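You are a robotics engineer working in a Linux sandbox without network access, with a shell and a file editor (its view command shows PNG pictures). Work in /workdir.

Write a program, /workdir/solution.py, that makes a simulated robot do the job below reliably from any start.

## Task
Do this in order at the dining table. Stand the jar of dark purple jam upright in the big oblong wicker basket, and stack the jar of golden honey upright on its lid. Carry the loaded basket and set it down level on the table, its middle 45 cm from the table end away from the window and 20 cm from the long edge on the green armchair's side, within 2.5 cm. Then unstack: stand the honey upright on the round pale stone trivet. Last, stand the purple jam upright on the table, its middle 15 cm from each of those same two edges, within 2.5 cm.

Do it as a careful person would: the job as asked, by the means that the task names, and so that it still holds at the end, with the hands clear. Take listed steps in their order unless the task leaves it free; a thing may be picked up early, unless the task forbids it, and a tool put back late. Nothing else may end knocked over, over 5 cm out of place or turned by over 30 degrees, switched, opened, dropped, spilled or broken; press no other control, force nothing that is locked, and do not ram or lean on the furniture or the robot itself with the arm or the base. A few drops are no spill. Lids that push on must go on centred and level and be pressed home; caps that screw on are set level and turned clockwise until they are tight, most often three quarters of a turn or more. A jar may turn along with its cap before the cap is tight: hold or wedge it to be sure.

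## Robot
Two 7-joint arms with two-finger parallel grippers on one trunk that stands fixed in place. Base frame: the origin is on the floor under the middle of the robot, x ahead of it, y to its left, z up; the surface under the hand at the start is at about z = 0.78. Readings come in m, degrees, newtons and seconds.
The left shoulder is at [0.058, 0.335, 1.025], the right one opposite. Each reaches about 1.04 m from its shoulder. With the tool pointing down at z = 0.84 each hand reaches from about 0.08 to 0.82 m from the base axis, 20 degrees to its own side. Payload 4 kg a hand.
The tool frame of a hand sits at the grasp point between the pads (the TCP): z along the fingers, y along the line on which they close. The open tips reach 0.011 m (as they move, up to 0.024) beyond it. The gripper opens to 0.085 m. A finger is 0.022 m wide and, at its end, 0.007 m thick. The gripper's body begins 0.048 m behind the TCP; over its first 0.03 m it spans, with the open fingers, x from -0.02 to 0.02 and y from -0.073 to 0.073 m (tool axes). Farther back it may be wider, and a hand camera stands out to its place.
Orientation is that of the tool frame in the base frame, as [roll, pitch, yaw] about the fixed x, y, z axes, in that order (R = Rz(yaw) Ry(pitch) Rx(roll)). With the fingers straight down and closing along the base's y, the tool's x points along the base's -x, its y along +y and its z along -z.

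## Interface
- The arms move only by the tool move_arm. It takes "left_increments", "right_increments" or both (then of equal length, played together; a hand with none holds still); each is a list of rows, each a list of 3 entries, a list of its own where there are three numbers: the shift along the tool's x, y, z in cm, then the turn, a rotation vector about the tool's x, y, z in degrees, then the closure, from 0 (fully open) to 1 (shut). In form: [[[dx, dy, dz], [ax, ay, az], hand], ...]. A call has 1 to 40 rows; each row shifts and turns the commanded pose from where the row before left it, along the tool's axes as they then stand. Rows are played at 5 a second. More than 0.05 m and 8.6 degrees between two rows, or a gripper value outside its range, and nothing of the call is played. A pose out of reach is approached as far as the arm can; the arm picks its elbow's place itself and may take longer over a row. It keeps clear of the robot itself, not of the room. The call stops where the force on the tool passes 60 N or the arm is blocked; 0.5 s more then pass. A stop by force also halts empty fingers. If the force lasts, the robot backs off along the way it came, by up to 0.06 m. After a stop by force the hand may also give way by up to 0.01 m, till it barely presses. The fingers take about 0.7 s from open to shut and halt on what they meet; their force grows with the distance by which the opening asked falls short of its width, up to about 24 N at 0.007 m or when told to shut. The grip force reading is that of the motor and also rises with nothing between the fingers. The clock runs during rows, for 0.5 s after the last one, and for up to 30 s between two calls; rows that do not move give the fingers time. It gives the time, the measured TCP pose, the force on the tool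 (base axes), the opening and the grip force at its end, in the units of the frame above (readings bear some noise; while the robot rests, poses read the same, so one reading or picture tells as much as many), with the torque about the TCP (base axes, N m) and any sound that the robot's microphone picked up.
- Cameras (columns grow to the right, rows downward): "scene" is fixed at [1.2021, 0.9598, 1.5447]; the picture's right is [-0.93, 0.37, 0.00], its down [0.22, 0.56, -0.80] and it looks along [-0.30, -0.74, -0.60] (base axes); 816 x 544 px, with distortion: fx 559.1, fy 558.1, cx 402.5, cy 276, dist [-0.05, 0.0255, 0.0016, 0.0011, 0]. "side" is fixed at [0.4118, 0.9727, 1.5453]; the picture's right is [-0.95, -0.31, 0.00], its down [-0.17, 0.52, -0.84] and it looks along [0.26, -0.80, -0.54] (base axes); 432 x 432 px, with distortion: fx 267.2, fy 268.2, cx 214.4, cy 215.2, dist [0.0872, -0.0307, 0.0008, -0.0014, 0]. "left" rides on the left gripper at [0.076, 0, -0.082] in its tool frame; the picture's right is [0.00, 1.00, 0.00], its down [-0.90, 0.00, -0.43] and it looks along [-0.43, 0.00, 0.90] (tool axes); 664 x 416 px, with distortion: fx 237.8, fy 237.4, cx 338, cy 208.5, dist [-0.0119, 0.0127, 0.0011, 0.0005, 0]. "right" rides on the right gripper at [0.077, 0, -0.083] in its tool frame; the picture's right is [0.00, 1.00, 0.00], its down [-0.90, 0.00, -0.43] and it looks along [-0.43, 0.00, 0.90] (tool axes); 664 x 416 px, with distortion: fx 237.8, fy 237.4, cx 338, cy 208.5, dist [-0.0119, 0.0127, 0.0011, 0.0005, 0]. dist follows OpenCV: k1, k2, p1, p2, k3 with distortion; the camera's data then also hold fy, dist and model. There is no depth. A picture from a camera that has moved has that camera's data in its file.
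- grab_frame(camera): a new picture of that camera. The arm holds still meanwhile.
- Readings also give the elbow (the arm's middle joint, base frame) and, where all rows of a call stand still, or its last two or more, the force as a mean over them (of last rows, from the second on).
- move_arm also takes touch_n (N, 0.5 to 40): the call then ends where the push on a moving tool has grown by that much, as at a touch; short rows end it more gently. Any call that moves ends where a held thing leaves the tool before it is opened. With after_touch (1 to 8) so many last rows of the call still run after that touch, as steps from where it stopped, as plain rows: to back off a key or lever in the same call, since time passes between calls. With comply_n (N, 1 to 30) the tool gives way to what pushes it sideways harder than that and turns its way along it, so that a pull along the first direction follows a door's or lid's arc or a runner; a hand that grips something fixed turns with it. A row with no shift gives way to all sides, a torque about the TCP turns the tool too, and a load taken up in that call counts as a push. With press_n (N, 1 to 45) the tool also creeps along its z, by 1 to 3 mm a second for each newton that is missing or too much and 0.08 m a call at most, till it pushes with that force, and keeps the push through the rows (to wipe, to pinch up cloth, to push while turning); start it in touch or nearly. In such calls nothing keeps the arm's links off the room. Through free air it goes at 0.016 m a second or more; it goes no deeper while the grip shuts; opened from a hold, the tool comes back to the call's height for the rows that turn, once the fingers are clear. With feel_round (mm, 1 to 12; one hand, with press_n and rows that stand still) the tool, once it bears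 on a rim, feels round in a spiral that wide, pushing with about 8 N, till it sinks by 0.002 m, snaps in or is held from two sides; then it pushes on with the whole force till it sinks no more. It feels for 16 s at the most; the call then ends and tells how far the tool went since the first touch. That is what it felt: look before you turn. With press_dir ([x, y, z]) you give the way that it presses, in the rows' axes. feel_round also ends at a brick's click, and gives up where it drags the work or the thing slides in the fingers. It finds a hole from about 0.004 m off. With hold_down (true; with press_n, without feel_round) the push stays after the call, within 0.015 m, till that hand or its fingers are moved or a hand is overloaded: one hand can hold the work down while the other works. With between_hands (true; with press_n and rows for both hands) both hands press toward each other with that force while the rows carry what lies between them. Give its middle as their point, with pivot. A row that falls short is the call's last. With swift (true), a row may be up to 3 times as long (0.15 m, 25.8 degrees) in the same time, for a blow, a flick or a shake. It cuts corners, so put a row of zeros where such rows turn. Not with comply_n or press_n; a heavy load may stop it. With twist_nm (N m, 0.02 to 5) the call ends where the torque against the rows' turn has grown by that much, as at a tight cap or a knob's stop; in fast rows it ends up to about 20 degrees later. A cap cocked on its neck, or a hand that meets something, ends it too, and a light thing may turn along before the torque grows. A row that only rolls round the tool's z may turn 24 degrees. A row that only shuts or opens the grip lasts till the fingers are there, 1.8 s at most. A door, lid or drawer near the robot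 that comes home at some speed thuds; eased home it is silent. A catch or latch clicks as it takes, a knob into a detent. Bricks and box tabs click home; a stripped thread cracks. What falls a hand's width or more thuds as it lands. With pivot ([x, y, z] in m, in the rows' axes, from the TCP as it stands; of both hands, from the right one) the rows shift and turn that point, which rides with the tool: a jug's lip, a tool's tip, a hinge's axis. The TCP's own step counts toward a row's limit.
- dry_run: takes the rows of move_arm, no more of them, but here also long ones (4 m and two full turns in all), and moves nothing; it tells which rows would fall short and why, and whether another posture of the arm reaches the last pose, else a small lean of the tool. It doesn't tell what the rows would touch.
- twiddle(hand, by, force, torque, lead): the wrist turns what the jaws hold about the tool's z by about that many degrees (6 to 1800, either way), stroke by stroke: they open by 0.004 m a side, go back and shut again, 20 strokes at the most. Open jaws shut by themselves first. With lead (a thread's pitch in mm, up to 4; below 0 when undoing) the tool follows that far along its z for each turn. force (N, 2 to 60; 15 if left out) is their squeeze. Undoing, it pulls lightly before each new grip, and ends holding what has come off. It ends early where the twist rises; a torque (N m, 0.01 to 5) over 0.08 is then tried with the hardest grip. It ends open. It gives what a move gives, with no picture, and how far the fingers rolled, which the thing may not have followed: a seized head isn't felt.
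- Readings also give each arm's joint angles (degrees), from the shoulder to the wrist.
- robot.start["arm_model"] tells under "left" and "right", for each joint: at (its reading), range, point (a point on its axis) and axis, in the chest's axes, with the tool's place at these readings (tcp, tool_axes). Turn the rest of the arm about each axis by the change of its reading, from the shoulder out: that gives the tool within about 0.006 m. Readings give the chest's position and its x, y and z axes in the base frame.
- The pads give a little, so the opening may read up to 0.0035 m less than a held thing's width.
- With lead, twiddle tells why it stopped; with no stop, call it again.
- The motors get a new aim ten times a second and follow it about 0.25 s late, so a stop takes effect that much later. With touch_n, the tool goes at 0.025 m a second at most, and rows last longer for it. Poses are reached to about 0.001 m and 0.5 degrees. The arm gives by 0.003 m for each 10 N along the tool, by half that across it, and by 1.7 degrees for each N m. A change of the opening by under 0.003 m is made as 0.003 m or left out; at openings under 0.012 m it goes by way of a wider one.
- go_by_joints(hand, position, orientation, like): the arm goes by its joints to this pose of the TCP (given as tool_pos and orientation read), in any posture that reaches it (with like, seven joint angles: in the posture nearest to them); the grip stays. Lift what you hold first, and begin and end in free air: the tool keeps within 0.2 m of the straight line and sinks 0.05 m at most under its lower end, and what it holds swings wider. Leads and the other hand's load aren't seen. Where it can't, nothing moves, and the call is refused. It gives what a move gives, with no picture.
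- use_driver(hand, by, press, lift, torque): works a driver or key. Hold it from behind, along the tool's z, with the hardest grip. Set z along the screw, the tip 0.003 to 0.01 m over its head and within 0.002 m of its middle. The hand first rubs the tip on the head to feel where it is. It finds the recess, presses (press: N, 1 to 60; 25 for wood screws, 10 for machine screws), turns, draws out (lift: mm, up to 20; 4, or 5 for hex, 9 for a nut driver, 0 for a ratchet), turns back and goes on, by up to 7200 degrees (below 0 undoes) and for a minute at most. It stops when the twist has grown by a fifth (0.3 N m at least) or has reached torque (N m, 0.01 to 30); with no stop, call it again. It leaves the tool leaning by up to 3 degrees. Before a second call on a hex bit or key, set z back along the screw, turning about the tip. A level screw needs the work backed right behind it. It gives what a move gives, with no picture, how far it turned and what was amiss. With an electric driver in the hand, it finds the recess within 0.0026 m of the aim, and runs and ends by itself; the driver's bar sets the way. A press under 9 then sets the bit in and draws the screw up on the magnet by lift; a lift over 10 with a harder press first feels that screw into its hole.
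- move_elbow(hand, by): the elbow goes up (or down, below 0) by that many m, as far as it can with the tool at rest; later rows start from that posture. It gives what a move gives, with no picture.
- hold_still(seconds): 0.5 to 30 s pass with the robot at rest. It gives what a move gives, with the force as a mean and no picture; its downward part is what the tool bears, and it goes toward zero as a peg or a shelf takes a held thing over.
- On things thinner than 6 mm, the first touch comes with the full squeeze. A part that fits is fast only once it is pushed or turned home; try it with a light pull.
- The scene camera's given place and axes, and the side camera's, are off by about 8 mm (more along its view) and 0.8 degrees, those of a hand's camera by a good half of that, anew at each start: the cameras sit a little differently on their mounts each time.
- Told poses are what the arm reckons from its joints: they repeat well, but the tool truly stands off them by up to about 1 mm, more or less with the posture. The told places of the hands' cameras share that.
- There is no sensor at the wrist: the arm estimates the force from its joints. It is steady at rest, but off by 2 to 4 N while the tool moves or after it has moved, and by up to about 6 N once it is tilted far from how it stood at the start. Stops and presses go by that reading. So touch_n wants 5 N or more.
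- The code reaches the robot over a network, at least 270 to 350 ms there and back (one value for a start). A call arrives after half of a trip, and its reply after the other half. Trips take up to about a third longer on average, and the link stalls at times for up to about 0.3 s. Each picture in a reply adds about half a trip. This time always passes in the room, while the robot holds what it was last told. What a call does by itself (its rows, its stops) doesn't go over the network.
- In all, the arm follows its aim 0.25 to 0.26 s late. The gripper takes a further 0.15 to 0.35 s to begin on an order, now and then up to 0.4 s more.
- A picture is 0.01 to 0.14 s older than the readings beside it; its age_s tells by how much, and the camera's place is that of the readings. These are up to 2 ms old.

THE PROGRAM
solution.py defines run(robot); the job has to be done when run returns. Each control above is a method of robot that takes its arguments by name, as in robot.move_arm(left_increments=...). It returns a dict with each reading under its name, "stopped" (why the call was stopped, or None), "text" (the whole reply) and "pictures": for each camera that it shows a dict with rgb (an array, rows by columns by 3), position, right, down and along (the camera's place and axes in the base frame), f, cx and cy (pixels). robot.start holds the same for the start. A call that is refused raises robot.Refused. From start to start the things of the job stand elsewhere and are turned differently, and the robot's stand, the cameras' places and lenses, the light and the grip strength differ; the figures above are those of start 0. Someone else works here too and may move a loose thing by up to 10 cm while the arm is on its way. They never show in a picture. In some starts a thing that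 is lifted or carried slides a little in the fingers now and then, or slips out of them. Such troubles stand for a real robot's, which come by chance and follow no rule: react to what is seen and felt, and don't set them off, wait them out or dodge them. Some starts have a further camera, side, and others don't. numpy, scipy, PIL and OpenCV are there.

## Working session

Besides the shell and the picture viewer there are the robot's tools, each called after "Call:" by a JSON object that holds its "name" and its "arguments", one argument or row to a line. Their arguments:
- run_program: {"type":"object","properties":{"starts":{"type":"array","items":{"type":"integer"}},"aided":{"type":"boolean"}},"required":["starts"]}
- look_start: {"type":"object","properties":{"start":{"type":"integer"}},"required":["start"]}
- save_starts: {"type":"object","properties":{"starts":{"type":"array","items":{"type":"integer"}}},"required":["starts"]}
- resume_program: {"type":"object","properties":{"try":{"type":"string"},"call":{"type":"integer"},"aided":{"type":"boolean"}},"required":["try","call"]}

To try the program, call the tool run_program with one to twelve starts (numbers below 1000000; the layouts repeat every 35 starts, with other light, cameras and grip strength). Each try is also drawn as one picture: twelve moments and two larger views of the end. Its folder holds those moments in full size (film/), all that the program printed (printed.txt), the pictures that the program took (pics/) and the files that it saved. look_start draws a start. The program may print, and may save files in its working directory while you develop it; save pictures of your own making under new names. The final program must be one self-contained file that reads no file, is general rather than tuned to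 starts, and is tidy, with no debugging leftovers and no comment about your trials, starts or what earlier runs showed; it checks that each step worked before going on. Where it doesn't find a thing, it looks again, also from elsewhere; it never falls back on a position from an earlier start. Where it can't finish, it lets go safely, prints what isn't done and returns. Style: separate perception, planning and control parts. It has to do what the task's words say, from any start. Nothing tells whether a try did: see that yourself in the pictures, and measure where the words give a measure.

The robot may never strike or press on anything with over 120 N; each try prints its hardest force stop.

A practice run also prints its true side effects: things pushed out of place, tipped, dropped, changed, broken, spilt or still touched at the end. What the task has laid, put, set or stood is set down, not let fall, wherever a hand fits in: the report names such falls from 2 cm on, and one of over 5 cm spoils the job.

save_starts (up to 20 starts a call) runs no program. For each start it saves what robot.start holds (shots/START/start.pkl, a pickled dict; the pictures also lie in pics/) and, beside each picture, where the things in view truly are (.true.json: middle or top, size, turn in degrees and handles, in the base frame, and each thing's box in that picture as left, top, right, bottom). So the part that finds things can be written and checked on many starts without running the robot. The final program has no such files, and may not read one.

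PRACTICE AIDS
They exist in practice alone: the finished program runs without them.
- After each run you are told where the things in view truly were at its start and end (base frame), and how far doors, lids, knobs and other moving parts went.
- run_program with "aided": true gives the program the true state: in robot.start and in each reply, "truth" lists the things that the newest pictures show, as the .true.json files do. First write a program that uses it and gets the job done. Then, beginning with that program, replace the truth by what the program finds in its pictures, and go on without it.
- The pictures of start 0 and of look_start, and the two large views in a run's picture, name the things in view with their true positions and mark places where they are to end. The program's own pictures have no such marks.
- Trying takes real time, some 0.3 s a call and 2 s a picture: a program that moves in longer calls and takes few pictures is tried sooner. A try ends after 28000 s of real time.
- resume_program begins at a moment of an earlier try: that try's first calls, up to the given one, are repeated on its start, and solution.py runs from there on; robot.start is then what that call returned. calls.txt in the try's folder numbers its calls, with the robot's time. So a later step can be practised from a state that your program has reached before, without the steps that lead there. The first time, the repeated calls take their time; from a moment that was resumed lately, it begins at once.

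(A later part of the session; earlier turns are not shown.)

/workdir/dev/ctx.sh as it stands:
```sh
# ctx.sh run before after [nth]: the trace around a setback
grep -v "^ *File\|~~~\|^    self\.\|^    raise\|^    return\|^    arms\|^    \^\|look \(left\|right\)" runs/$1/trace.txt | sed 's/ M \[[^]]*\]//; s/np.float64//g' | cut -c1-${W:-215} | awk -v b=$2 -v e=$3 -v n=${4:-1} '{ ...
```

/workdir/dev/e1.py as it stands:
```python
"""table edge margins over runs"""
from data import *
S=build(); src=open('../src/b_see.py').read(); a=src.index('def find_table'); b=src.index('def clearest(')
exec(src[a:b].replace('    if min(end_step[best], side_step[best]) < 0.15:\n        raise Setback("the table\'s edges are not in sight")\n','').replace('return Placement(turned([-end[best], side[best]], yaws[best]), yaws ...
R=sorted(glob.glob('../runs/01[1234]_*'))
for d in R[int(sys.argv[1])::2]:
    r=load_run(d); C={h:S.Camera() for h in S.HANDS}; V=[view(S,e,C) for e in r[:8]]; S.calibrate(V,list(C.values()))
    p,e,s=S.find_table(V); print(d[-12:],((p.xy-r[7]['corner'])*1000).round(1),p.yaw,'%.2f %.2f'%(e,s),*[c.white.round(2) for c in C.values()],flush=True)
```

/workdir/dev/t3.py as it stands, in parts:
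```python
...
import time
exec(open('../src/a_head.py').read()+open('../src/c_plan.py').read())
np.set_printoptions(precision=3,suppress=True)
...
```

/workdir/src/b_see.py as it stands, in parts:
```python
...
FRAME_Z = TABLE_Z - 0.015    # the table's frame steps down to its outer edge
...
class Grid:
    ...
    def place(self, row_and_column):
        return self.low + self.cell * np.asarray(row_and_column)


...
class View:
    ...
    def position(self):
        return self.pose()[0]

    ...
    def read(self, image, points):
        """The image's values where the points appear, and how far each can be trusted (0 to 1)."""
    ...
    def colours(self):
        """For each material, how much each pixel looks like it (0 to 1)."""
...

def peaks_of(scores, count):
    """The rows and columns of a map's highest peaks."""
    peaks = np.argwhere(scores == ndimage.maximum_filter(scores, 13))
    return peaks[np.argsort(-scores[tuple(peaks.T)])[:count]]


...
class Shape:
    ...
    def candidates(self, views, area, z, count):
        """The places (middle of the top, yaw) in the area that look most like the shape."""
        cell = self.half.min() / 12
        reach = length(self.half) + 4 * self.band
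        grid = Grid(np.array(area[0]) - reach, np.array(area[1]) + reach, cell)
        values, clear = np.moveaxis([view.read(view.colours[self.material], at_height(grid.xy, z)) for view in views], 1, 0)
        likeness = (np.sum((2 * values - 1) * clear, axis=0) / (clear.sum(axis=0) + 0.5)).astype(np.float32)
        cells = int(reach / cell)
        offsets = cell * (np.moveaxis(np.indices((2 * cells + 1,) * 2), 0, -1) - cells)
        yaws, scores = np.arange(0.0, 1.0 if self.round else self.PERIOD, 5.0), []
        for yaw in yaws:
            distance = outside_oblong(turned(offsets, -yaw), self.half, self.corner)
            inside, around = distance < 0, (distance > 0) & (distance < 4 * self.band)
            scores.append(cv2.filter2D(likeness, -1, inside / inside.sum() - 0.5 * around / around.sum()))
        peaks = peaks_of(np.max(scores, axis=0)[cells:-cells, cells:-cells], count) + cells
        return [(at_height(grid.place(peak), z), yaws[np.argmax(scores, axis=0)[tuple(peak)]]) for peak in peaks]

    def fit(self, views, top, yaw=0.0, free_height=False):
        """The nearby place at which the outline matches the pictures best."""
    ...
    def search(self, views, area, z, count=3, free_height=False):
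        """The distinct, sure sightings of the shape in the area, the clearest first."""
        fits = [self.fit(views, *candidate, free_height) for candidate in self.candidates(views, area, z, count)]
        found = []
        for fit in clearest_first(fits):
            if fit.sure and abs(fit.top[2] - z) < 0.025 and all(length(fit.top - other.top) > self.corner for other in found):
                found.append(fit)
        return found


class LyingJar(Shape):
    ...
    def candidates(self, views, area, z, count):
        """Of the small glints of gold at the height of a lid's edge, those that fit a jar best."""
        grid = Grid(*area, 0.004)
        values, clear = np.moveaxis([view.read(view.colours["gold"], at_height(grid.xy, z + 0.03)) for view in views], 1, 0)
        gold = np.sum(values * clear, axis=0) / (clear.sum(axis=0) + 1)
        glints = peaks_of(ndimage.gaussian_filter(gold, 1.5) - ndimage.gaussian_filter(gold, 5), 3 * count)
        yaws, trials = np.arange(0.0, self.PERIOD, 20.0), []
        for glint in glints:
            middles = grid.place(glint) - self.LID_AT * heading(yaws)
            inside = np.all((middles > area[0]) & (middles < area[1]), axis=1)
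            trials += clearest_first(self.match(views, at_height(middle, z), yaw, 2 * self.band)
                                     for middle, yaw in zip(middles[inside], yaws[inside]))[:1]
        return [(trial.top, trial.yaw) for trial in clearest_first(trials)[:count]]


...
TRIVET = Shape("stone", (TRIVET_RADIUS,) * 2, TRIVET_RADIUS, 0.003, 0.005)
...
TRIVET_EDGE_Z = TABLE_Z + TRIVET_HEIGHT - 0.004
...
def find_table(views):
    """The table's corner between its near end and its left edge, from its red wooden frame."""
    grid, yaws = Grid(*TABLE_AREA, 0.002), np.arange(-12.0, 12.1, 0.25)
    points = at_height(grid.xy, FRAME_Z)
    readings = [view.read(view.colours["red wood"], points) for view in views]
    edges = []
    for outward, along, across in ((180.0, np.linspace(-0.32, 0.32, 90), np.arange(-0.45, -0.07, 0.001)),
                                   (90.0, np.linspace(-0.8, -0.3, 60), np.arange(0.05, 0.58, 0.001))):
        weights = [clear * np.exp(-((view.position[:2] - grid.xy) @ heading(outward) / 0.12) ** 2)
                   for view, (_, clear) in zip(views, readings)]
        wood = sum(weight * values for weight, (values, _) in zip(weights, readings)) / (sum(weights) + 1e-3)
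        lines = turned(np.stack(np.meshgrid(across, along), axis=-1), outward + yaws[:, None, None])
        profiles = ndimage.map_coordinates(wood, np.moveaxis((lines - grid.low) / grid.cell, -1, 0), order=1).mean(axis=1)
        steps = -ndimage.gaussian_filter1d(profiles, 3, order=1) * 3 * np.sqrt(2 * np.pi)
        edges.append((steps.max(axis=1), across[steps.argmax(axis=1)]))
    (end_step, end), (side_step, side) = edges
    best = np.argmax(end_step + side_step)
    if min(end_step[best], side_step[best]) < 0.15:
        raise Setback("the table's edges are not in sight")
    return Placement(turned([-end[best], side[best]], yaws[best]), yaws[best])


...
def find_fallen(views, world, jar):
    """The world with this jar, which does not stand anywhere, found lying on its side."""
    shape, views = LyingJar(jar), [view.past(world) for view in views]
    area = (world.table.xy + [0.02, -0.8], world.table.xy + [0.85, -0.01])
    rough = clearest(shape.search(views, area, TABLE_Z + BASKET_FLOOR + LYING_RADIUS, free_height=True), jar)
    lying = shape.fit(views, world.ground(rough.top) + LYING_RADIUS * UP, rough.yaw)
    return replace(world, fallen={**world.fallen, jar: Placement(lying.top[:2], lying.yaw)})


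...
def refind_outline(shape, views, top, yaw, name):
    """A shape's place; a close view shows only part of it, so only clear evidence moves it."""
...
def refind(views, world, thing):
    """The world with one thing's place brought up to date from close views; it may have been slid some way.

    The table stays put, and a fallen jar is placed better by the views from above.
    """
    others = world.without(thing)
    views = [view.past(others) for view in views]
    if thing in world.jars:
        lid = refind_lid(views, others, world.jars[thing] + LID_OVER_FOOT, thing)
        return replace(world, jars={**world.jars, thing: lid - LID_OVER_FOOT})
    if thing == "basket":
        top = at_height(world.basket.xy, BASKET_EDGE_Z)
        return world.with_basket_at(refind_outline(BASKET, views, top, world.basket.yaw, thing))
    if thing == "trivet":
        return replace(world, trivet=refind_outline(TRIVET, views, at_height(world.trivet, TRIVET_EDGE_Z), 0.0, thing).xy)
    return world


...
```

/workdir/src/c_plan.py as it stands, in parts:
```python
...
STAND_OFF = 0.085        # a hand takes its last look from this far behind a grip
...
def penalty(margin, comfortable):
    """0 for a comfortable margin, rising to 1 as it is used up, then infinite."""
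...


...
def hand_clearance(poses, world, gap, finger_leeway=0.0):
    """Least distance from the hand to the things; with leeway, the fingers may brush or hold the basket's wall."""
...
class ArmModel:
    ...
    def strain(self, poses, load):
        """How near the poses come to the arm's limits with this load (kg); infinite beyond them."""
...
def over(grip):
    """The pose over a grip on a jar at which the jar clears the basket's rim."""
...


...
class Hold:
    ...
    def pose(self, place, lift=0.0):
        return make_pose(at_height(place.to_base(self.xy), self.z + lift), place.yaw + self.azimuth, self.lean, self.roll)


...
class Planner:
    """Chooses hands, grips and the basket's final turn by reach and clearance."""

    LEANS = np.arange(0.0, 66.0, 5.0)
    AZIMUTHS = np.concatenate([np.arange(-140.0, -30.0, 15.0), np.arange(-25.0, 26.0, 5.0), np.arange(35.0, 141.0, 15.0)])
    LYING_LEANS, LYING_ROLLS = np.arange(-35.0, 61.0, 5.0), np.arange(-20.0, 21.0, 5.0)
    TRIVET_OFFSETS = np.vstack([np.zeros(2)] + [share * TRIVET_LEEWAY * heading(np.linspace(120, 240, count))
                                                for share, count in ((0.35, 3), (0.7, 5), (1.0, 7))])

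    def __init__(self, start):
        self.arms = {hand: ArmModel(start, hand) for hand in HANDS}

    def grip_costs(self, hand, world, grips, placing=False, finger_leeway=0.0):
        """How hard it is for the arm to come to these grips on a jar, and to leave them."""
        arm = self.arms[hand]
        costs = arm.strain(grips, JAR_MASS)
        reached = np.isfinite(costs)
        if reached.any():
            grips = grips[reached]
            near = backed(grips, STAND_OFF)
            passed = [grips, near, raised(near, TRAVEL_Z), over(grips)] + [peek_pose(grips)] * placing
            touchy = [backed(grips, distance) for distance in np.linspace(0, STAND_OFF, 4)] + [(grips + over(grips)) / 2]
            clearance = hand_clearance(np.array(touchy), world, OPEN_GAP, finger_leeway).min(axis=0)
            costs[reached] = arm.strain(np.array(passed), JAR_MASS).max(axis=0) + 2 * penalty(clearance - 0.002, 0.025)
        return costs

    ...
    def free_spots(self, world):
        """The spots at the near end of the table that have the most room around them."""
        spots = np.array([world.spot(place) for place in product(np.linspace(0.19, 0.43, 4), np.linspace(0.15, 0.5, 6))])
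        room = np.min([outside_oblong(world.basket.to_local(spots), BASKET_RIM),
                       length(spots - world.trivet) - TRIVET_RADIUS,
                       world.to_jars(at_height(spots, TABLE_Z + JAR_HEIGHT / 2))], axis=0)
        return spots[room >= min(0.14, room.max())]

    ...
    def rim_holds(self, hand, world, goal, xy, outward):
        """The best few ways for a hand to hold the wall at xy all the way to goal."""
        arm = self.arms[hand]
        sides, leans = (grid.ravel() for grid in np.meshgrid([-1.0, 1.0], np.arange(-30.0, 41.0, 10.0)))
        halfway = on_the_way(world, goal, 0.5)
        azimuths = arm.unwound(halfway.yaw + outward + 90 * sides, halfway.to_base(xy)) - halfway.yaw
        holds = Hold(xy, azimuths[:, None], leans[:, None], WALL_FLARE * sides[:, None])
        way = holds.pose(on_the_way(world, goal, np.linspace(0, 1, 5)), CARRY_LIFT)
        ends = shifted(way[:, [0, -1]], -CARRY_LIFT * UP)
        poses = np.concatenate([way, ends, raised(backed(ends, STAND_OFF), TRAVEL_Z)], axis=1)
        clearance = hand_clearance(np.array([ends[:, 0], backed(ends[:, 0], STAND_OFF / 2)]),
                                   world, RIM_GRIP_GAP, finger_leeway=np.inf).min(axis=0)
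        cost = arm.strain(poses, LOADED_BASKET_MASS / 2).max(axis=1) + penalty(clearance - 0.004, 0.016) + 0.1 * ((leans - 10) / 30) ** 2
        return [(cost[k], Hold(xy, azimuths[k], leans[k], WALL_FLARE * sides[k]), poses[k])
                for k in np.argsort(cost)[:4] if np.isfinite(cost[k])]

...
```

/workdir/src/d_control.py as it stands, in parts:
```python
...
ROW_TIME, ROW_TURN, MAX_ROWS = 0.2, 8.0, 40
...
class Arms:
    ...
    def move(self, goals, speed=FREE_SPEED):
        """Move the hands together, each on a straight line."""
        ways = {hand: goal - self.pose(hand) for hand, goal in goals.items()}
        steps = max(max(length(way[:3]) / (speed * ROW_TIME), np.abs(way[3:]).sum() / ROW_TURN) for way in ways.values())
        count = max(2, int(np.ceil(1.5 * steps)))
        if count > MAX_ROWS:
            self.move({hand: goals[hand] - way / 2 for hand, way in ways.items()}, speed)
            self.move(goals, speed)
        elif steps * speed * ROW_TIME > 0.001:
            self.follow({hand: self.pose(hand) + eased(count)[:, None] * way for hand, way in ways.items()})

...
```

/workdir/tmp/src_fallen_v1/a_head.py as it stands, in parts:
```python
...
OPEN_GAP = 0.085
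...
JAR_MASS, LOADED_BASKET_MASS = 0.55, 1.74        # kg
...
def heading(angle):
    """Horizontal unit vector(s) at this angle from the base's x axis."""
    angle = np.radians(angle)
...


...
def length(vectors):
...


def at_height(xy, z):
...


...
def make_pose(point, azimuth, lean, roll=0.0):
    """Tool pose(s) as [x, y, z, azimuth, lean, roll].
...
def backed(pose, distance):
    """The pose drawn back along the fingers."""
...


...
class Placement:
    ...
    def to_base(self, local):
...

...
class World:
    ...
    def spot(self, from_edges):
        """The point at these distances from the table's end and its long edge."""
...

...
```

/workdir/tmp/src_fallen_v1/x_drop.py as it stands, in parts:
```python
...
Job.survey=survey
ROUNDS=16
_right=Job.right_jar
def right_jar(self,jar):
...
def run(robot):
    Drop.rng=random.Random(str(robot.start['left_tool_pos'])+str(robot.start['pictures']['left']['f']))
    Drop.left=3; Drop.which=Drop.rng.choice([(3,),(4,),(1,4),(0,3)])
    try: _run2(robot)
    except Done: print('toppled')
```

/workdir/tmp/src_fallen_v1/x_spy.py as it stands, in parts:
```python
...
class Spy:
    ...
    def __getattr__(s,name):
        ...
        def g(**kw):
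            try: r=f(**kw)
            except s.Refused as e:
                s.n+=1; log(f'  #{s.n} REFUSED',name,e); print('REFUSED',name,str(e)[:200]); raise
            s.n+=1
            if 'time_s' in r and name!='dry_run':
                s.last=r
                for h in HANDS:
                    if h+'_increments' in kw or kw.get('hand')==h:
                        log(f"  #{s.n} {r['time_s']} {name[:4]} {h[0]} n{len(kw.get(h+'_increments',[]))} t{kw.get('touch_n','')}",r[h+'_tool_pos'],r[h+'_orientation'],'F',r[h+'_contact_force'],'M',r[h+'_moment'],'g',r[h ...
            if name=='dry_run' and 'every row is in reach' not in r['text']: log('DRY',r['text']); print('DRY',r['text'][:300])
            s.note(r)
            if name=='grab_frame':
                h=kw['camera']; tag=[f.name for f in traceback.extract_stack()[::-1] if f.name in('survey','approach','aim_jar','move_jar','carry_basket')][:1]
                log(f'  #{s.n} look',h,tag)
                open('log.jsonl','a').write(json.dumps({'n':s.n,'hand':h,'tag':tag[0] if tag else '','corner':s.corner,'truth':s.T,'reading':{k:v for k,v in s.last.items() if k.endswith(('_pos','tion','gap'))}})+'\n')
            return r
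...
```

```bash
cd /workdir; python - <<'E'
def edit(p,pairs):
    s=open(p).read()
    for a,b in pairs:
        assert s.count(a)==1,(s.count(a),a); s=s.replace(a,b)
    open(p,'w').write(s)
edit('src/b_see.py',[
('''        values, clear = np.moveaxis([view.read(view.colours[self.material], at_height(grid.xy, z)) for view in views], 1, 0)
''','''        values, clear = material_maps(views, self.material, at_height(grid.xy, z))
'''),
('''        values, clear = np.moveaxis([view.read(view.colours["gold"], at_height(grid.xy, z + 0.03)) for view in views], 1, 0)
''','''        values, clear = material_maps(views, "gold", at_height(grid.xy, z + 0.03))
'''),
('''def peaks_of(scores, count):''','''def material_maps(views, material, points):
    """For each view, how much the points look like the material; and for each, how far that can be trusted."""
    return np.moveaxis([view.read(view.colours[material], points) for view in views], 1, 0)


def peaks_of(scores, count):'''),
('''            if fit.sure and abs(fit.top[2] - z) < 0.025 and all(length(fit.top - other.top) > self.corner for other in found):
''','''            distinct = all(length(fit.top - other.top) > self.corner for other in found)
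            if fit.sure and distinct and abs(fit.top[2] - z) < 0.025:
'''),
('''    points = at_height(grid.xy, FRAME_Z)
    readings = [view.read(view.colours["red wood"], points) for view in views]
''','''    values, clear = material_maps(views, "red wood", at_height(grid.xy, FRAME_Z))
'''),
('''        weights = [clear * np.exp(-((view.position[:2] - grid.xy) @ heading(outward) / 0.12) ** 2)
                   for view, (_, clear) in zip(views, readings)]
        wood = sum(weight * values for weight, (values, _) in zip(weights, readings)) / (sum(weights) + 1e-3)
''','''        weights = clear * [np.exp(-((view.position[:2] - grid.xy) @ heading(outward) / 0.12) ** 2) for view in views]
        wood = np.sum(weights * values, axis=0) / (weights.sum(axis=0) + 1e-3)
'''),
('''        profiles = ndimage.map_coordinates(wood, np.moveaxis((lines - grid.low) / grid.cell, -1, 0), order=1).mean(axis=1)
''','''        cells = np.moveaxis((lines - grid.low) / grid.cell, -1, 0)
        profiles = ndimage.map_coordinates(wood, cells, order=1).mean(axis=1)
'''),
('''        return replace(world, trivet=refind_outline(TRIVET, views, at_height(world.trivet, TRIVET_EDGE_Z), 0.0, thing).xy)
''','''        top = at_height(world.trivet, TRIVET_EDGE_Z)
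        return replace(world, trivet=refind_outline(TRIVET, views, top, 0.0, thing).xy)
'''),
])
edit('src/c_plan.py',[
('''        return make_pose(at_height(place.to_base(self.xy), self.z + lift), place.yaw + self.azimuth, self.lean, self.roll)
''','''        point = at_height(place.to_base(self.xy), self.z + lift)
        return make_pose(point, place.yaw + self.azimuth, self.lean, self.roll)
'''),
('''    AZIMUTHS = np.concatenate([np.arange(-140.0, -30.0, 15.0), np.arange(-25.0, 26.0, 5.0), np.arange(35.0, 141.0, 15.0)])
''','''    AZIMUTHS = np.concatenate([np.arange(-140.0, -30, 15), np.arange(-25.0, 26, 5), np.arange(35.0, 141, 15)])
'''),
('''            costs[reached] = arm.strain(np.array(passed), JAR_MASS).max(axis=0) + 2 * penalty(clearance - 0.002, 0.025)
''','''            strain = arm.strain(np.array(passed), JAR_MASS).max(axis=0)
            costs[reached] = strain + 2 * penalty(clearance - 0.002, 0.025)
'''),
('''        spots = np.array([world.spot(place) for place in product(np.linspace(0.19, 0.43, 4), np.linspace(0.15, 0.5, 6))])
''','''        from_edges = product(np.linspace(0.19, 0.43, 4), np.linspace(0.15, 0.5, 6))
        spots = np.array([world.spot(distances) for distances in from_edges])
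'''),
('''        cost = arm.strain(poses, LOADED_BASKET_MASS / 2).max(axis=1) + penalty(clearance - 0.004, 0.016) + 0.1 * ((leans - 10) / 30) ** 2
''','''        cost = (arm.strain(poses, LOADED_BASKET_MASS / 2).max(axis=1) + penalty(clearance - 0.004, 0.016)
                + 0.1 * ((leans - 10) / 30) ** 2)
'''),
])
edit('src/d_control.py',[
('''        steps = max(max(length(way[:3]) / (speed * ROW_TIME), np.abs(way[3:]).sum() / ROW_TURN) for way in ways.values())
''','''        steps = max(max(length(way[:3]) / (speed * ROW_TIME), np.abs(way[3:]).sum() / ROW_TURN)
                    for way in ways.values())
'''),
])
E
awk 'length>120{print FILENAME": "FNR": "length}' src/[abcd]_*.py; sed -n 257,261p src/c_plan.py
python - <<'E'
p='/workdir/src/x_drop.py'; s=open(p).read()
s=s.replace("Drop.left=3;","Drop.left=2;").replace("ROUNDS=16\n","ROUNDS=10\n")
open(p,'w').write(s)
p='/workdir/src/x_spy.py'; s=open(p).read()
s=s.replace("print('DRY',r['text'][:300])","print('DRY',r['text'][:110])")
open(p,'w').write(s)
E
sh dev/mk.sh x_spy.py x_drop.py; cd dev; python e1.py 0 | head -3
```

```text
src/c_plan.py: 260: 121
            grips = grips[reached]
            near = backed(grips, STAND_OFF)
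            passed = [grips, near, raised(near, TRAVEL_Z), over(grips)] + [peek_pose(grips)] * placing
            touchy = [backed(grips, distance) for distance in np.linspace(0, STAND_OFF, 4)] + [(grips + over(grips)) / 2]
            clearance = hand_clearance(np.array(touchy), world, OPEN_GAP, finger_leeway).min(axis=0)
1703 ../solution.py
/011_start39 [-0. -1.] 0.0 0.42 0.81 [0.05 0.01] [ 0.09 -0.  ]
/011_start48 [-3.1 -3.4] 0.5 0.35 0.78 [ 0.03 -0.04] [ 0.01 -0.06]
/011_start52 [-0.6 -4.2] 0.25 0.69 0.69 [-0.01 -0.06] [ 0.04 -0.04]Traceback (most recent call last):
  File "/workdir/dev/e1.py", line 8, in <module>
    p,e,s=S.find_table(V); print(d[-12:],((p.xy-r[7]['corner'])*1000).round(1),p.yaw,'%.2f %.2f'%(e,s),*[c.white.round(2) for c in C.values()],flush=True)
                           ~~~~~^^^^^^^^^^^^^^^^^^^^^^^^^^^^^^^^^^^^^^^^^^^^^^^^^^^^^^^^^^^^^^^^^^^^^^^^^^^^^^^^^^^^^^^^^^^^^^^^^^^^^^^^^^^^^^^^^^^^^^^^^^
BrokenPipeError: [Errno 32] Broken pipe
Exception ignored on flushing sys.stdout:
BrokenPipeError: [Errno 32] Broken pipe
```

```bash
cd /workdir; python - <<'E'
p='src/c_plan.py'; s=open(p).read()
a='''            touchy = [backed(grips, distance) for distance in np.linspace(0, STAND_OFF, 4)] + [(grips + over(grips)) / 2]
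            clearance = hand_clearance(np.array(touchy), world, OPEN_GAP, finger_leeway).min(axis=0)
'''
b='''            low = [backed(grips, distance) for distance in np.linspace(0, STAND_OFF, 4)] + [(grips + over(grips)) / 2]
            clearance = hand_clearance(np.array(low), world, OPEN_GAP, finger_leeway).min(axis=0)
'''
assert a in s; open(p,'w').write(s.replace(a,b))
E
sh dev/mk.sh x_spy.py x_drop.py
```

```text
1703 ../solution.py
```

Call:
{"name": "run_program", "arguments": {
  "starts": [116,117,122,127],
  "aided": true
}}

```text
start 116: the program ran to its end; ended at 900 s after 325 calls; force stops 0; side effects: preserve was dropped, not set down; picture: runs/018_start116/film.png
truly, at the start (base frame, m): jar of plum jam middle [0.503, 0.225, 0.827], turned -81.0 degrees; wicker basket top [0.426, -0.142, 0.788], turned 180.0 degrees; jar of honey middle [0.481, 0.077, 0.827], turned -6.0 degrees; wicker basket middle [0.426, -0.142, 0.845], turned 180.0 degrees; dining table top [0.85, 0.18, 0.78], turned 180.0 degrees; round trivet middle [0.894, 0.047, 0.79], turned 114.0 degrees; remote control power key middle [0.47, -0.34, 0.801], slid to -0.0 (shut 0.0, open 0.003); remote control middle [0.4, -0.34, 0.789], turned -90.0 degrees
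truly, at the end (base frame, m): jar of plum jam middle [0.332, 0.206, 0.827], turned -89.0 degrees; wicker basket top [0.633, 0.156, 0.788], turned -142.0 degrees; jar of honey middle [0.864, 0.029, 0.846], turned 40.0 degrees; wicker basket middle [0.633, 0.156, 0.845], turned -142.0 degrees; dining table top [0.85, 0.18, 0.78], turned 180.0 degrees; round trivet middle [0.894, 0.047, 0.79], turned 114.0 degrees; remote control power key middle [0.47, -0.34, 0.801], slid to -0.0 (shut 0.0, open 0.003); remote control middle [0.4, -0.34, 0.789], turned -90.0 degrees
truly, parts that move: remote control power key slides from 0 (shut) to 3 (open) mm: -0 at the start, -0 to -0 on the way, -0 at the end
test drop at step 3 0.43
Setback: test drop
  lying {'honey': [0.759, -0.075, 0.814, 38.0, 91]}
  righted/moved honey
  lying {'honey': [0.453, -0.143, 0.814, 18.0, 91]}
  righted/moved honey
test drop at step 3 0.11
Setback: test drop
  lying {'honey': [0.386, -0.098, 0.814, 66.0, 91]}
  righted/moved honey
The job is done.
real time 1638 cpu 104 robot time 899.2

start 117: the program ran to its end; ended at 668 s after 186 calls; force stops 0; side effects: preserve tipped; preserve was dropped, not set down; jar of plum jam was let fall 16 cm into its place; picture: runs/018_start117/film.png
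truly, at the start (base frame, m): jar of plum jam middle [0.448, 0.108, 0.827], turned 145.0 degrees; wicker basket top [0.339, -0.132, 0.788], turned 180.0 degrees; jar of honey middle [0.805, 0.19, 0.827], turned 113.0 degrees; wicker basket middle [0.339, -0.132, 0.845], turned 180.0 degrees; dining table top [0.85, 0.18, 0.78], turned 180.0 degrees; round trivet middle [0.798, 0.016, 0.79], turned -178.0 degrees; remote control power key middle [0.47, -0.34, 0.801], slid to -0.0 (shut 0.0, open 0.003); remote control middle [0.4, -0.34, 0.789], turned -90.0 degrees
truly, at the end (base frame, m): jar of plum jam middle [0.286, 0.019, 0.814], turned 85.0 degrees; wicker basket top [0.342, -0.148, 0.788], turned -178.0 degrees; jar of honey middle [0.805, 0.19, 0.827], turned 113.0 degrees; wicker basket middle [0.342, -0.148, 0.845], turned -178.0 degrees; dining table top [0.85, 0.18, 0.78], turned 180.0 degrees; round trivet middle [0.798, 0.016, 0.79], turned -178.0 degrees
truly, parts that move: remote control power key slides from 0 (shut) to 3 (open) mm: -0 at the start, -0 to -0 on the way, -0 at the end
test drop at step 0 0.39
Setback: test drop
SURVEY FAILED 6 the jam is not in sight
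SURVEY FAILED 8 the jam is not in sight
SURVEY FAILED 10 the jam is not in sight
  lying {'jam': [0.286, 0.019, 0.814, 85.0, 91]}
Setback: the jam is not in sight
  lying {'jam': [0.286, 0.019, 0.814, 85.0, 91]}
Setback: there is no safe way to move the jam
  lying {'jam': [0.286, 0.019, 0.814, 85.0, 91]}
Setback: there is no safe way to move the jam
  lying {'jam': [0.286, 0.019, 0.814, 85.0, 91]}
REFUSED go_by_joints it found no way there; nothing moved
Setback: the left hand fell short of its pose
  lying {'jam': [0.286, 0.019, 0.814, 85.0, 91]}
Setback: there is no safe way to move the jam
  lying {'jam': [0.286, 0.019, 0.814, 85.0, 91]}
Setback: there is no safe way to move the jam
  lying {'jam': [0.286, 0.019, 0.814, 85.0, 91]}
Setback: there is no safe way to move the jam
  lying {'jam': [0.286, 0.019, 0.814, 85.0, 91]}
Setback: the fingers did not close on the jam
  lying {'jam': [0.286, 0.019, 0.814, 85.0, 91]}
Setback: a hand met something on its way to the jam
Not done: the jam to its place on the basket; the honey to its place on the jam; the basket to its place on the table; the honey to its place on the trivet; the jam to its place on the table
real time 1182 cpu 156 robot time 667.5

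start 122: the program ran to its end; ended at 842 s after 332 calls; force stops 0; side effects: preserve was dropped, not set down; picture: runs/018_start122/film.png
truly, at the start (base frame, m): jar of plum jam middle [0.679, 0.312, 0.827], turned 70.0 degrees; wicker basket top [0.49, -0.111, 0.788], turned 180.0 degrees; jar of honey middle [0.77, 0.167, 0.827], turned 129.0 degrees; wicker basket middle [0.49, -0.111, 0.845], turned 180.0 degrees; dining table top [0.85, 0.18, 0.78], turned 180.0 degrees; round trivet middle [0.9, -0.05, 0.79], turned 180.0 degrees; remote control middle [0.4, -0.34, 0.789], turned -90.0 degrees; remote control power key middle [0.47, -0.34, 0.801], slid to -0.0 (shut 0.0, open 0.003)
truly, at the end (base frame, m): jar of plum jam middle [0.33, 0.209, 0.827], turned -124.0 degrees; wicker basket top [0.63, 0.159, 0.788], turned -180.0 degrees; jar of honey middle [0.885, -0.054, 0.846], turned 84.0 degrees; wicker basket middle [0.63, 0.159, 0.845], turned -180.0 degrees; dining table top [0.85, 0.18, 0.78], turned 180.0 degrees; round trivet middle [0.9, -0.05, 0.79], turned 180.0 degrees; remote control power key middle [0.47, -0.34, 0.801], slid to -0.0 (shut 0.0, open 0.003); remote control middle [0.4, -0.34, 0.789], turned -90.0 degrees
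truly, parts that move: remote control power key slides from 0 (shut) to 3 (open) mm: -0 at the start, -0 to -0 on the way, -0 at the end
test drop at step 4 0.45
Setback: test drop
  lying {'jam': [0.54, 0.188, 0.822, -101.0, 91]}
  righted/moved jam
  lying {'jam': [0.374, -0.071, 0.813, 102.0, 91]}
REFUSED go_by_joints it found no way there; nothing moved
  righted/moved jam
test drop at step 4 0.53
Setback: test drop
  lying {'jam': [0.276, 0.122, 0.814, -151.0, 91]}
REFUSED go_by_joints it found no way there; nothing moved
  righted/moved jam
The job is done.
real time 1598 cpu 97 robot time 841.3

start 127: the program ran to its end; ended at 671 s after 202 calls; force stops 0; side effects: preserve tipped; preserve was dropped, not set down; picture: runs/018_start127/film.png
truly, at the start (base frame, m): jar of plum jam middle [0.609, 0.209, 0.827], turned -56.0 degrees; wicker basket top [0.389, -0.089, 0.788], turned 180.0 degrees; jar of honey middle [0.41, 0.126, 0.827], turned -114.0 degrees; wicker basket middle [0.389, -0.089, 0.845], turned 180.0 degrees; dining table top [0.85, 0.23, 0.78], turned 180.0 degrees; round trivet middle [0.827, 0.076, 0.79], turned -99.0 degrees; remote control middle [0.4, -0.29, 0.789], turned -90.0 degrees; remote control power key middle [0.47, -0.29, 0.801], slid to -0.0 (shut 0.0, open 0.003)
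truly, at the end (base frame, m): jar of plum jam middle [0.606, 0.392, 0.812], turned 0.0 degrees; wicker basket top [0.389, -0.089, 0.788], turned 180.0 degrees; jar of honey middle [0.41, 0.126, 0.827], turned -114.0 degrees; wicker basket middle [0.389, -0.089, 0.845], turned 180.0 degrees; dining table top [0.85, 0.23, 0.78], turned 180.0 degrees; round trivet middle [0.827, 0.076, 0.79], turned -99.0 degrees; remote control power key middle [0.47, -0.29, 0.801], slid to -0.0 (shut 0.0, open 0.003); remote control middle [0.4, -0.29, 0.789], turned -90.0 degrees
truly, parts that move: remote control power key slides from 0 (shut) to 3 (open) mm: -0 at the start, -0 to -0 on the way, -0 at the end
re-approach jam
re-approach jam
test drop at step 0 0.3
Setback: test drop
  lying {'jam': [0.643, 0.228, 0.814, -35.0, 91]}
  righted/moved jam
test drop at step 0 0.15
Setback: test drop
  lying {'jam': [0.601, 0.311, 0.814, -13.0, 91]}
Setback: stopped in row 10 (left hand): the held thing left the tool; the commanded pose is now the measured one
SURVEY FAILED 6 the jam is not in sight
SURVEY FAILED 8 the jam is not in sight
SURVEY FAILED 10 the jam is not in sight
  lying {'jam': [0.606, 0.392, 0.812, 0.0, 94]}
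Setback: the jam is not in sight
SURVEY FAILED 6 the jam is not in sight
SURVEY FAILED 8 the jam is not in sight
SURVEY FAILED 10 the jam is not in sight
  lying {'jam': [0.606, 0.392, 0.812, 0.0, 94]}
Setback: the jam is not in sight
SURVEY FAILED 6 the jam is not in sight
SURVEY FAILED 8 the jam is not in sight
SURVEY FAILED 10 the jam is not in sight
  lying {'jam': [0.606, 0.392, 0.812, 0.0, 94]}
Setback: the jam is not in sight
Not done: the jam to its place on the basket; the honey to its place on the jam; the basket to its place on the table; the honey to its place on the trivet; the jam to its place on the table
real time 1248 cpu 181 robot time 670.5
```

```bash
cd /workdir; grep "^SURVEY\|^PLAN\|T basket" runs/018_start117/trace.txt | sed 's/np.float64//g; s/| honey.*//; s/^SURVEY \([0-9]*\) \[[^]]*\] [-0-9.]*/\1/' | cut -c1-250 | head -40; W=230 sh dev/ctx.sh 018_start127 14 1 3
```

```text
      T basket [0.339, -0.132, 0.845, 180.0, 0]
8 jam [0.4466 0.1089 0.827 ] err [-1.4  0.9  0. ] 
PLAN JarPlan(cost=(0.01974006095544857), jar='jam', hand='left', pick=array([  0.4466,   0.1089,   0.85  , -19.9923,  15.    ,   0.    ]), place=array([  0.337 ,  -0.1319,   0.858 , -58.9545,  15.    ,   0.    ]))
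      T basket [0.337, -0.139, 0.845, -180.0, 0]
SURVEY FAILED 6 the jam is not in sight
SURVEY FAILED 8 the jam is not in sight
SURVEY FAILED 10 the jam is not in sight
6 jam [0.2833 0.011  0.814 ] err [-2.7 -8.   0. ] FALLEN yaw 174 err -1 
6 jam [0.2862 0.008  0.814 ] err [  0.2 -11.    0. ] FALLEN yaw 183 err 8 
6 jam [0.2033 0.0181 0.814 ] err [-82.7  -0.9   0. ] FALLEN yaw -3 err 2 
PLAN RightingPlan(cost=(7.157888271747141), jar='jam', hand='left', hold=Hold(xy=array([0., 0.]), azimuth=(0.0), lean=(50.0), roll=(10.0), z=(0.8140000000000001)), place=array([ 0.3661,  0.2064,  0.8172, 58.2214, 50.    ,  0.    ]))
6 jam [0.283  0.0035 0.814 ] err [ -3.  -15.5   0. ] FALLEN yaw 176 err 1 
6 jam [0.2854 0.0075 0.814 ] err [ -0.6 -11.5   0. ] FALLEN yaw 182 err 7 
6 jam [0.2858 0.0062 0.814 ] err [ -0.2 -12.8   0. ] FALLEN yaw 181 err 6 
6 jam [0.2017 0.0216 0.814 ] err [-84.3   2.6   0. ] FALLEN yaw -8 err -3 
PLAN RightingPlan(cost=(6.9638199446980344), jar='jam', hand='right', hold=Hold(xy=array([0., 0.]), azimuth=(3.552713678800501e-15), lean=(25.0), roll=(-20.0), z=(0.8140000000000001)), place=array([  0.3703,   0.1386,   0.8185, 152.0552,  25.    ,   
      T basket [0.342, -0.147, 0.845, -178.0, 0]
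6 jam [0.2046 0.0144 0.814 ] err [-81.4  -4.6   0. ] FALLEN yaw 1 err 6 
PLAN RightingPlan(cost=(6.365520477295295), jar='jam', hand='left', hold=Hold(xy=array([0., 0.]), azimuth=(1.687538997430238e-14), lean=(-15.0), roll=(-20.0), z=(0.8140000000000001)), place=array([  0.4485,   0.1412,   0.8188,  83.6464, -15.    ,   0
      T basket [0.342, -0.148, 0.845, -178.0, 0]
  #124 340.5 move l n2 t [0.6034, 0.3699, 1.0798] [174.2, 29.9, 75.9] F [0.4, -1.8, 1.1] g 0.0852 J [-27, 41, -17, 50, -18, 98, -66]  
REFIND jam [0.5983 0.3108 0.814 ] err [-2.7 -0.2  0. ] FALLEN yaw 79 err 2
  #127 343.7 move l n7 t [0.6028, 0.3697, 0.8919] [174.3, 29.9, 76.0] F [0.3, 0.8, 0.9] g 0.0852 J [-28, 49, -17, 71, -17, 72, -55]  
REFIND jam [0.5983 0.3108 0.814 ] err [-2.7 -0.2  0. ] FALLEN yaw 79 err 2
  #129 346.5 move l n7 t12 [0.6022, 0.3557, 0.8656] [174.3, 29.9, 76.0] F [0.0, -0.1, 1.9] g 0.0852 J [-27, 50, -17, 74, -17, 68, -55]  
REFIND jam [0.5983 0.3108 0.814 ] err [-2.7 -0.2  0. ] FALLEN yaw 79 err 2
  #131 350.2 move l n12 t12 [0.6006, 0.3262, 0.8182] [174.2, 29.9, 76.0] F [1.1, 0.8, 0.8] g 0.0852 J [-25, 53, -17, 78, -18, 60, -54]  
REFIND jam [0.5983 0.3108 0.814 ] err [-2.7 -0.2  0. ] FALLEN yaw 79 err 2
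  #133 353.1 move l n2 t [0.6004, 0.3265, 0.8187] [174.4, 30.0, 76.2] F [0.9, -0.3, 1.7] g 0.066 J [-25, 53, -17, 78, -18, 60, -54]  
      T jam [0.598, 0.311, 0.813, -12.0, 91]
  #134 354.4 move l n2 t [0.6026, 0.3366, 0.8375] [173.9, 29.9, 75.9] F [2.4, -0.6, 2.6] g 0.064 J [-26, 52, -17, 77, -18, 63, -54]  
      T jam [0.601, 0.318, 0.813, -11.0, 91]
  #135 357.0 move l n17 t [0.6009, 0.3368, 0.9306] [174.1, 30.0, 76.1] F [0.7, -0.3, 1.0] g 0.0436 J [-25, 44, -16, 72, -19, 74, -58] stopped in row 10 (left hand): the held thing left the tool; the commanded pose is now the 
      T jam [0.606, 0.392, 0.812, 0.0, 94]
SETBACK Traceback (most recent call last):
<run_path>.Setback: stopped in row 10 (left hand): the held thing left the tool; the commanded pose is now the measured one
```

View /workdir/runs/018_start117/film.png

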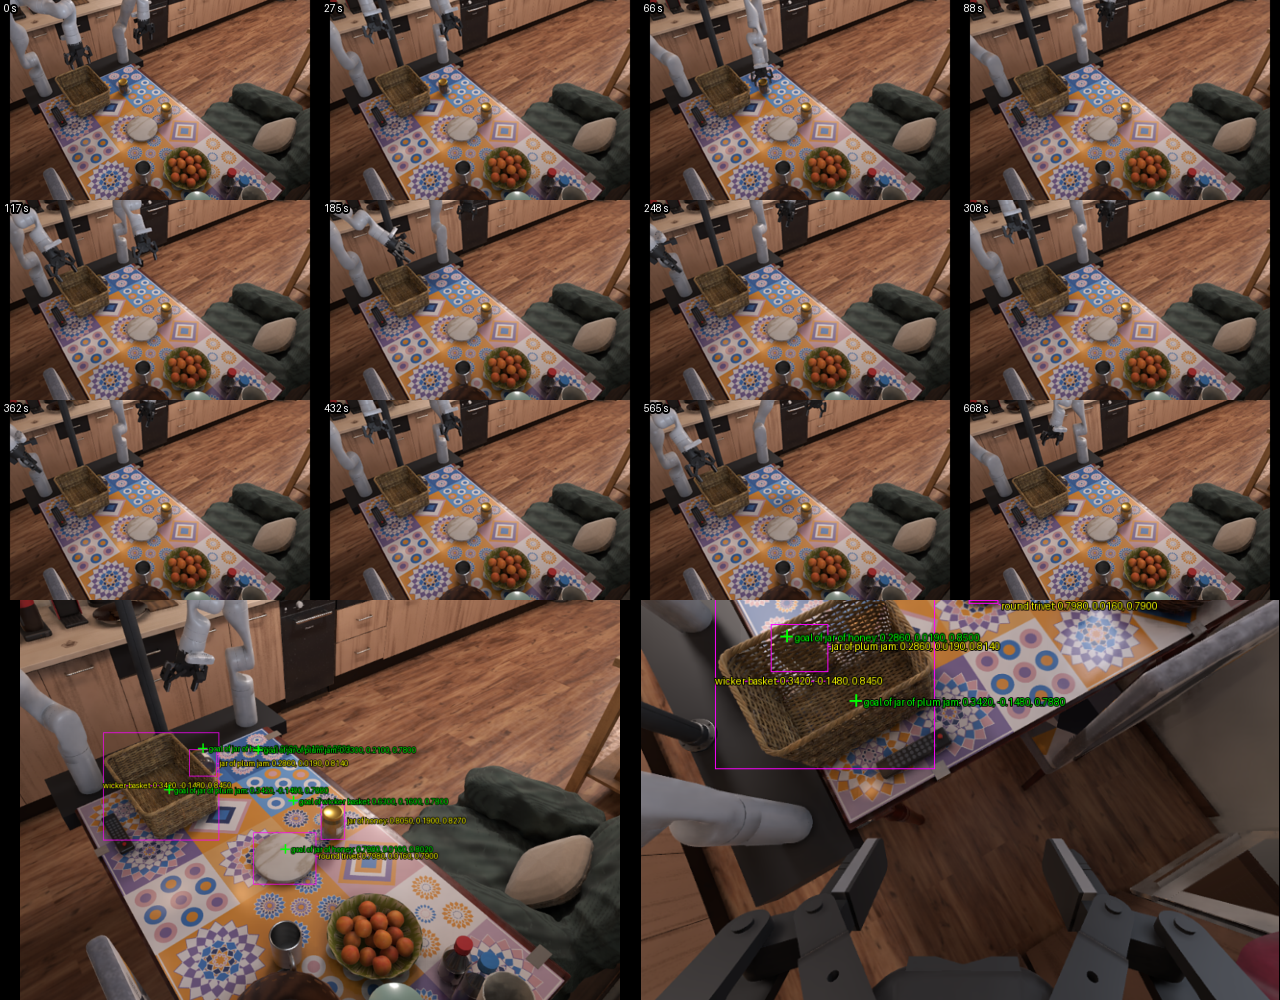

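```bash
cd /workdir; sed -i 's/area = (world.table.xy + \[0.02, -0.8\], world.table.xy + \[0.85, -0.01\])/area = (world.table.xy + [0.04, -0.8], world.table.xy + [0.85, -0.01])/' src/b_see.py; grep -n "0.04, -0.8" src/b_see.py; sh dev/mk.sh x_spy.py
```

```text
433:    area = (world.table.xy + [0.04, -0.8], world.table.xy + [0.85, -0.01])
1652 ../solution.py
```

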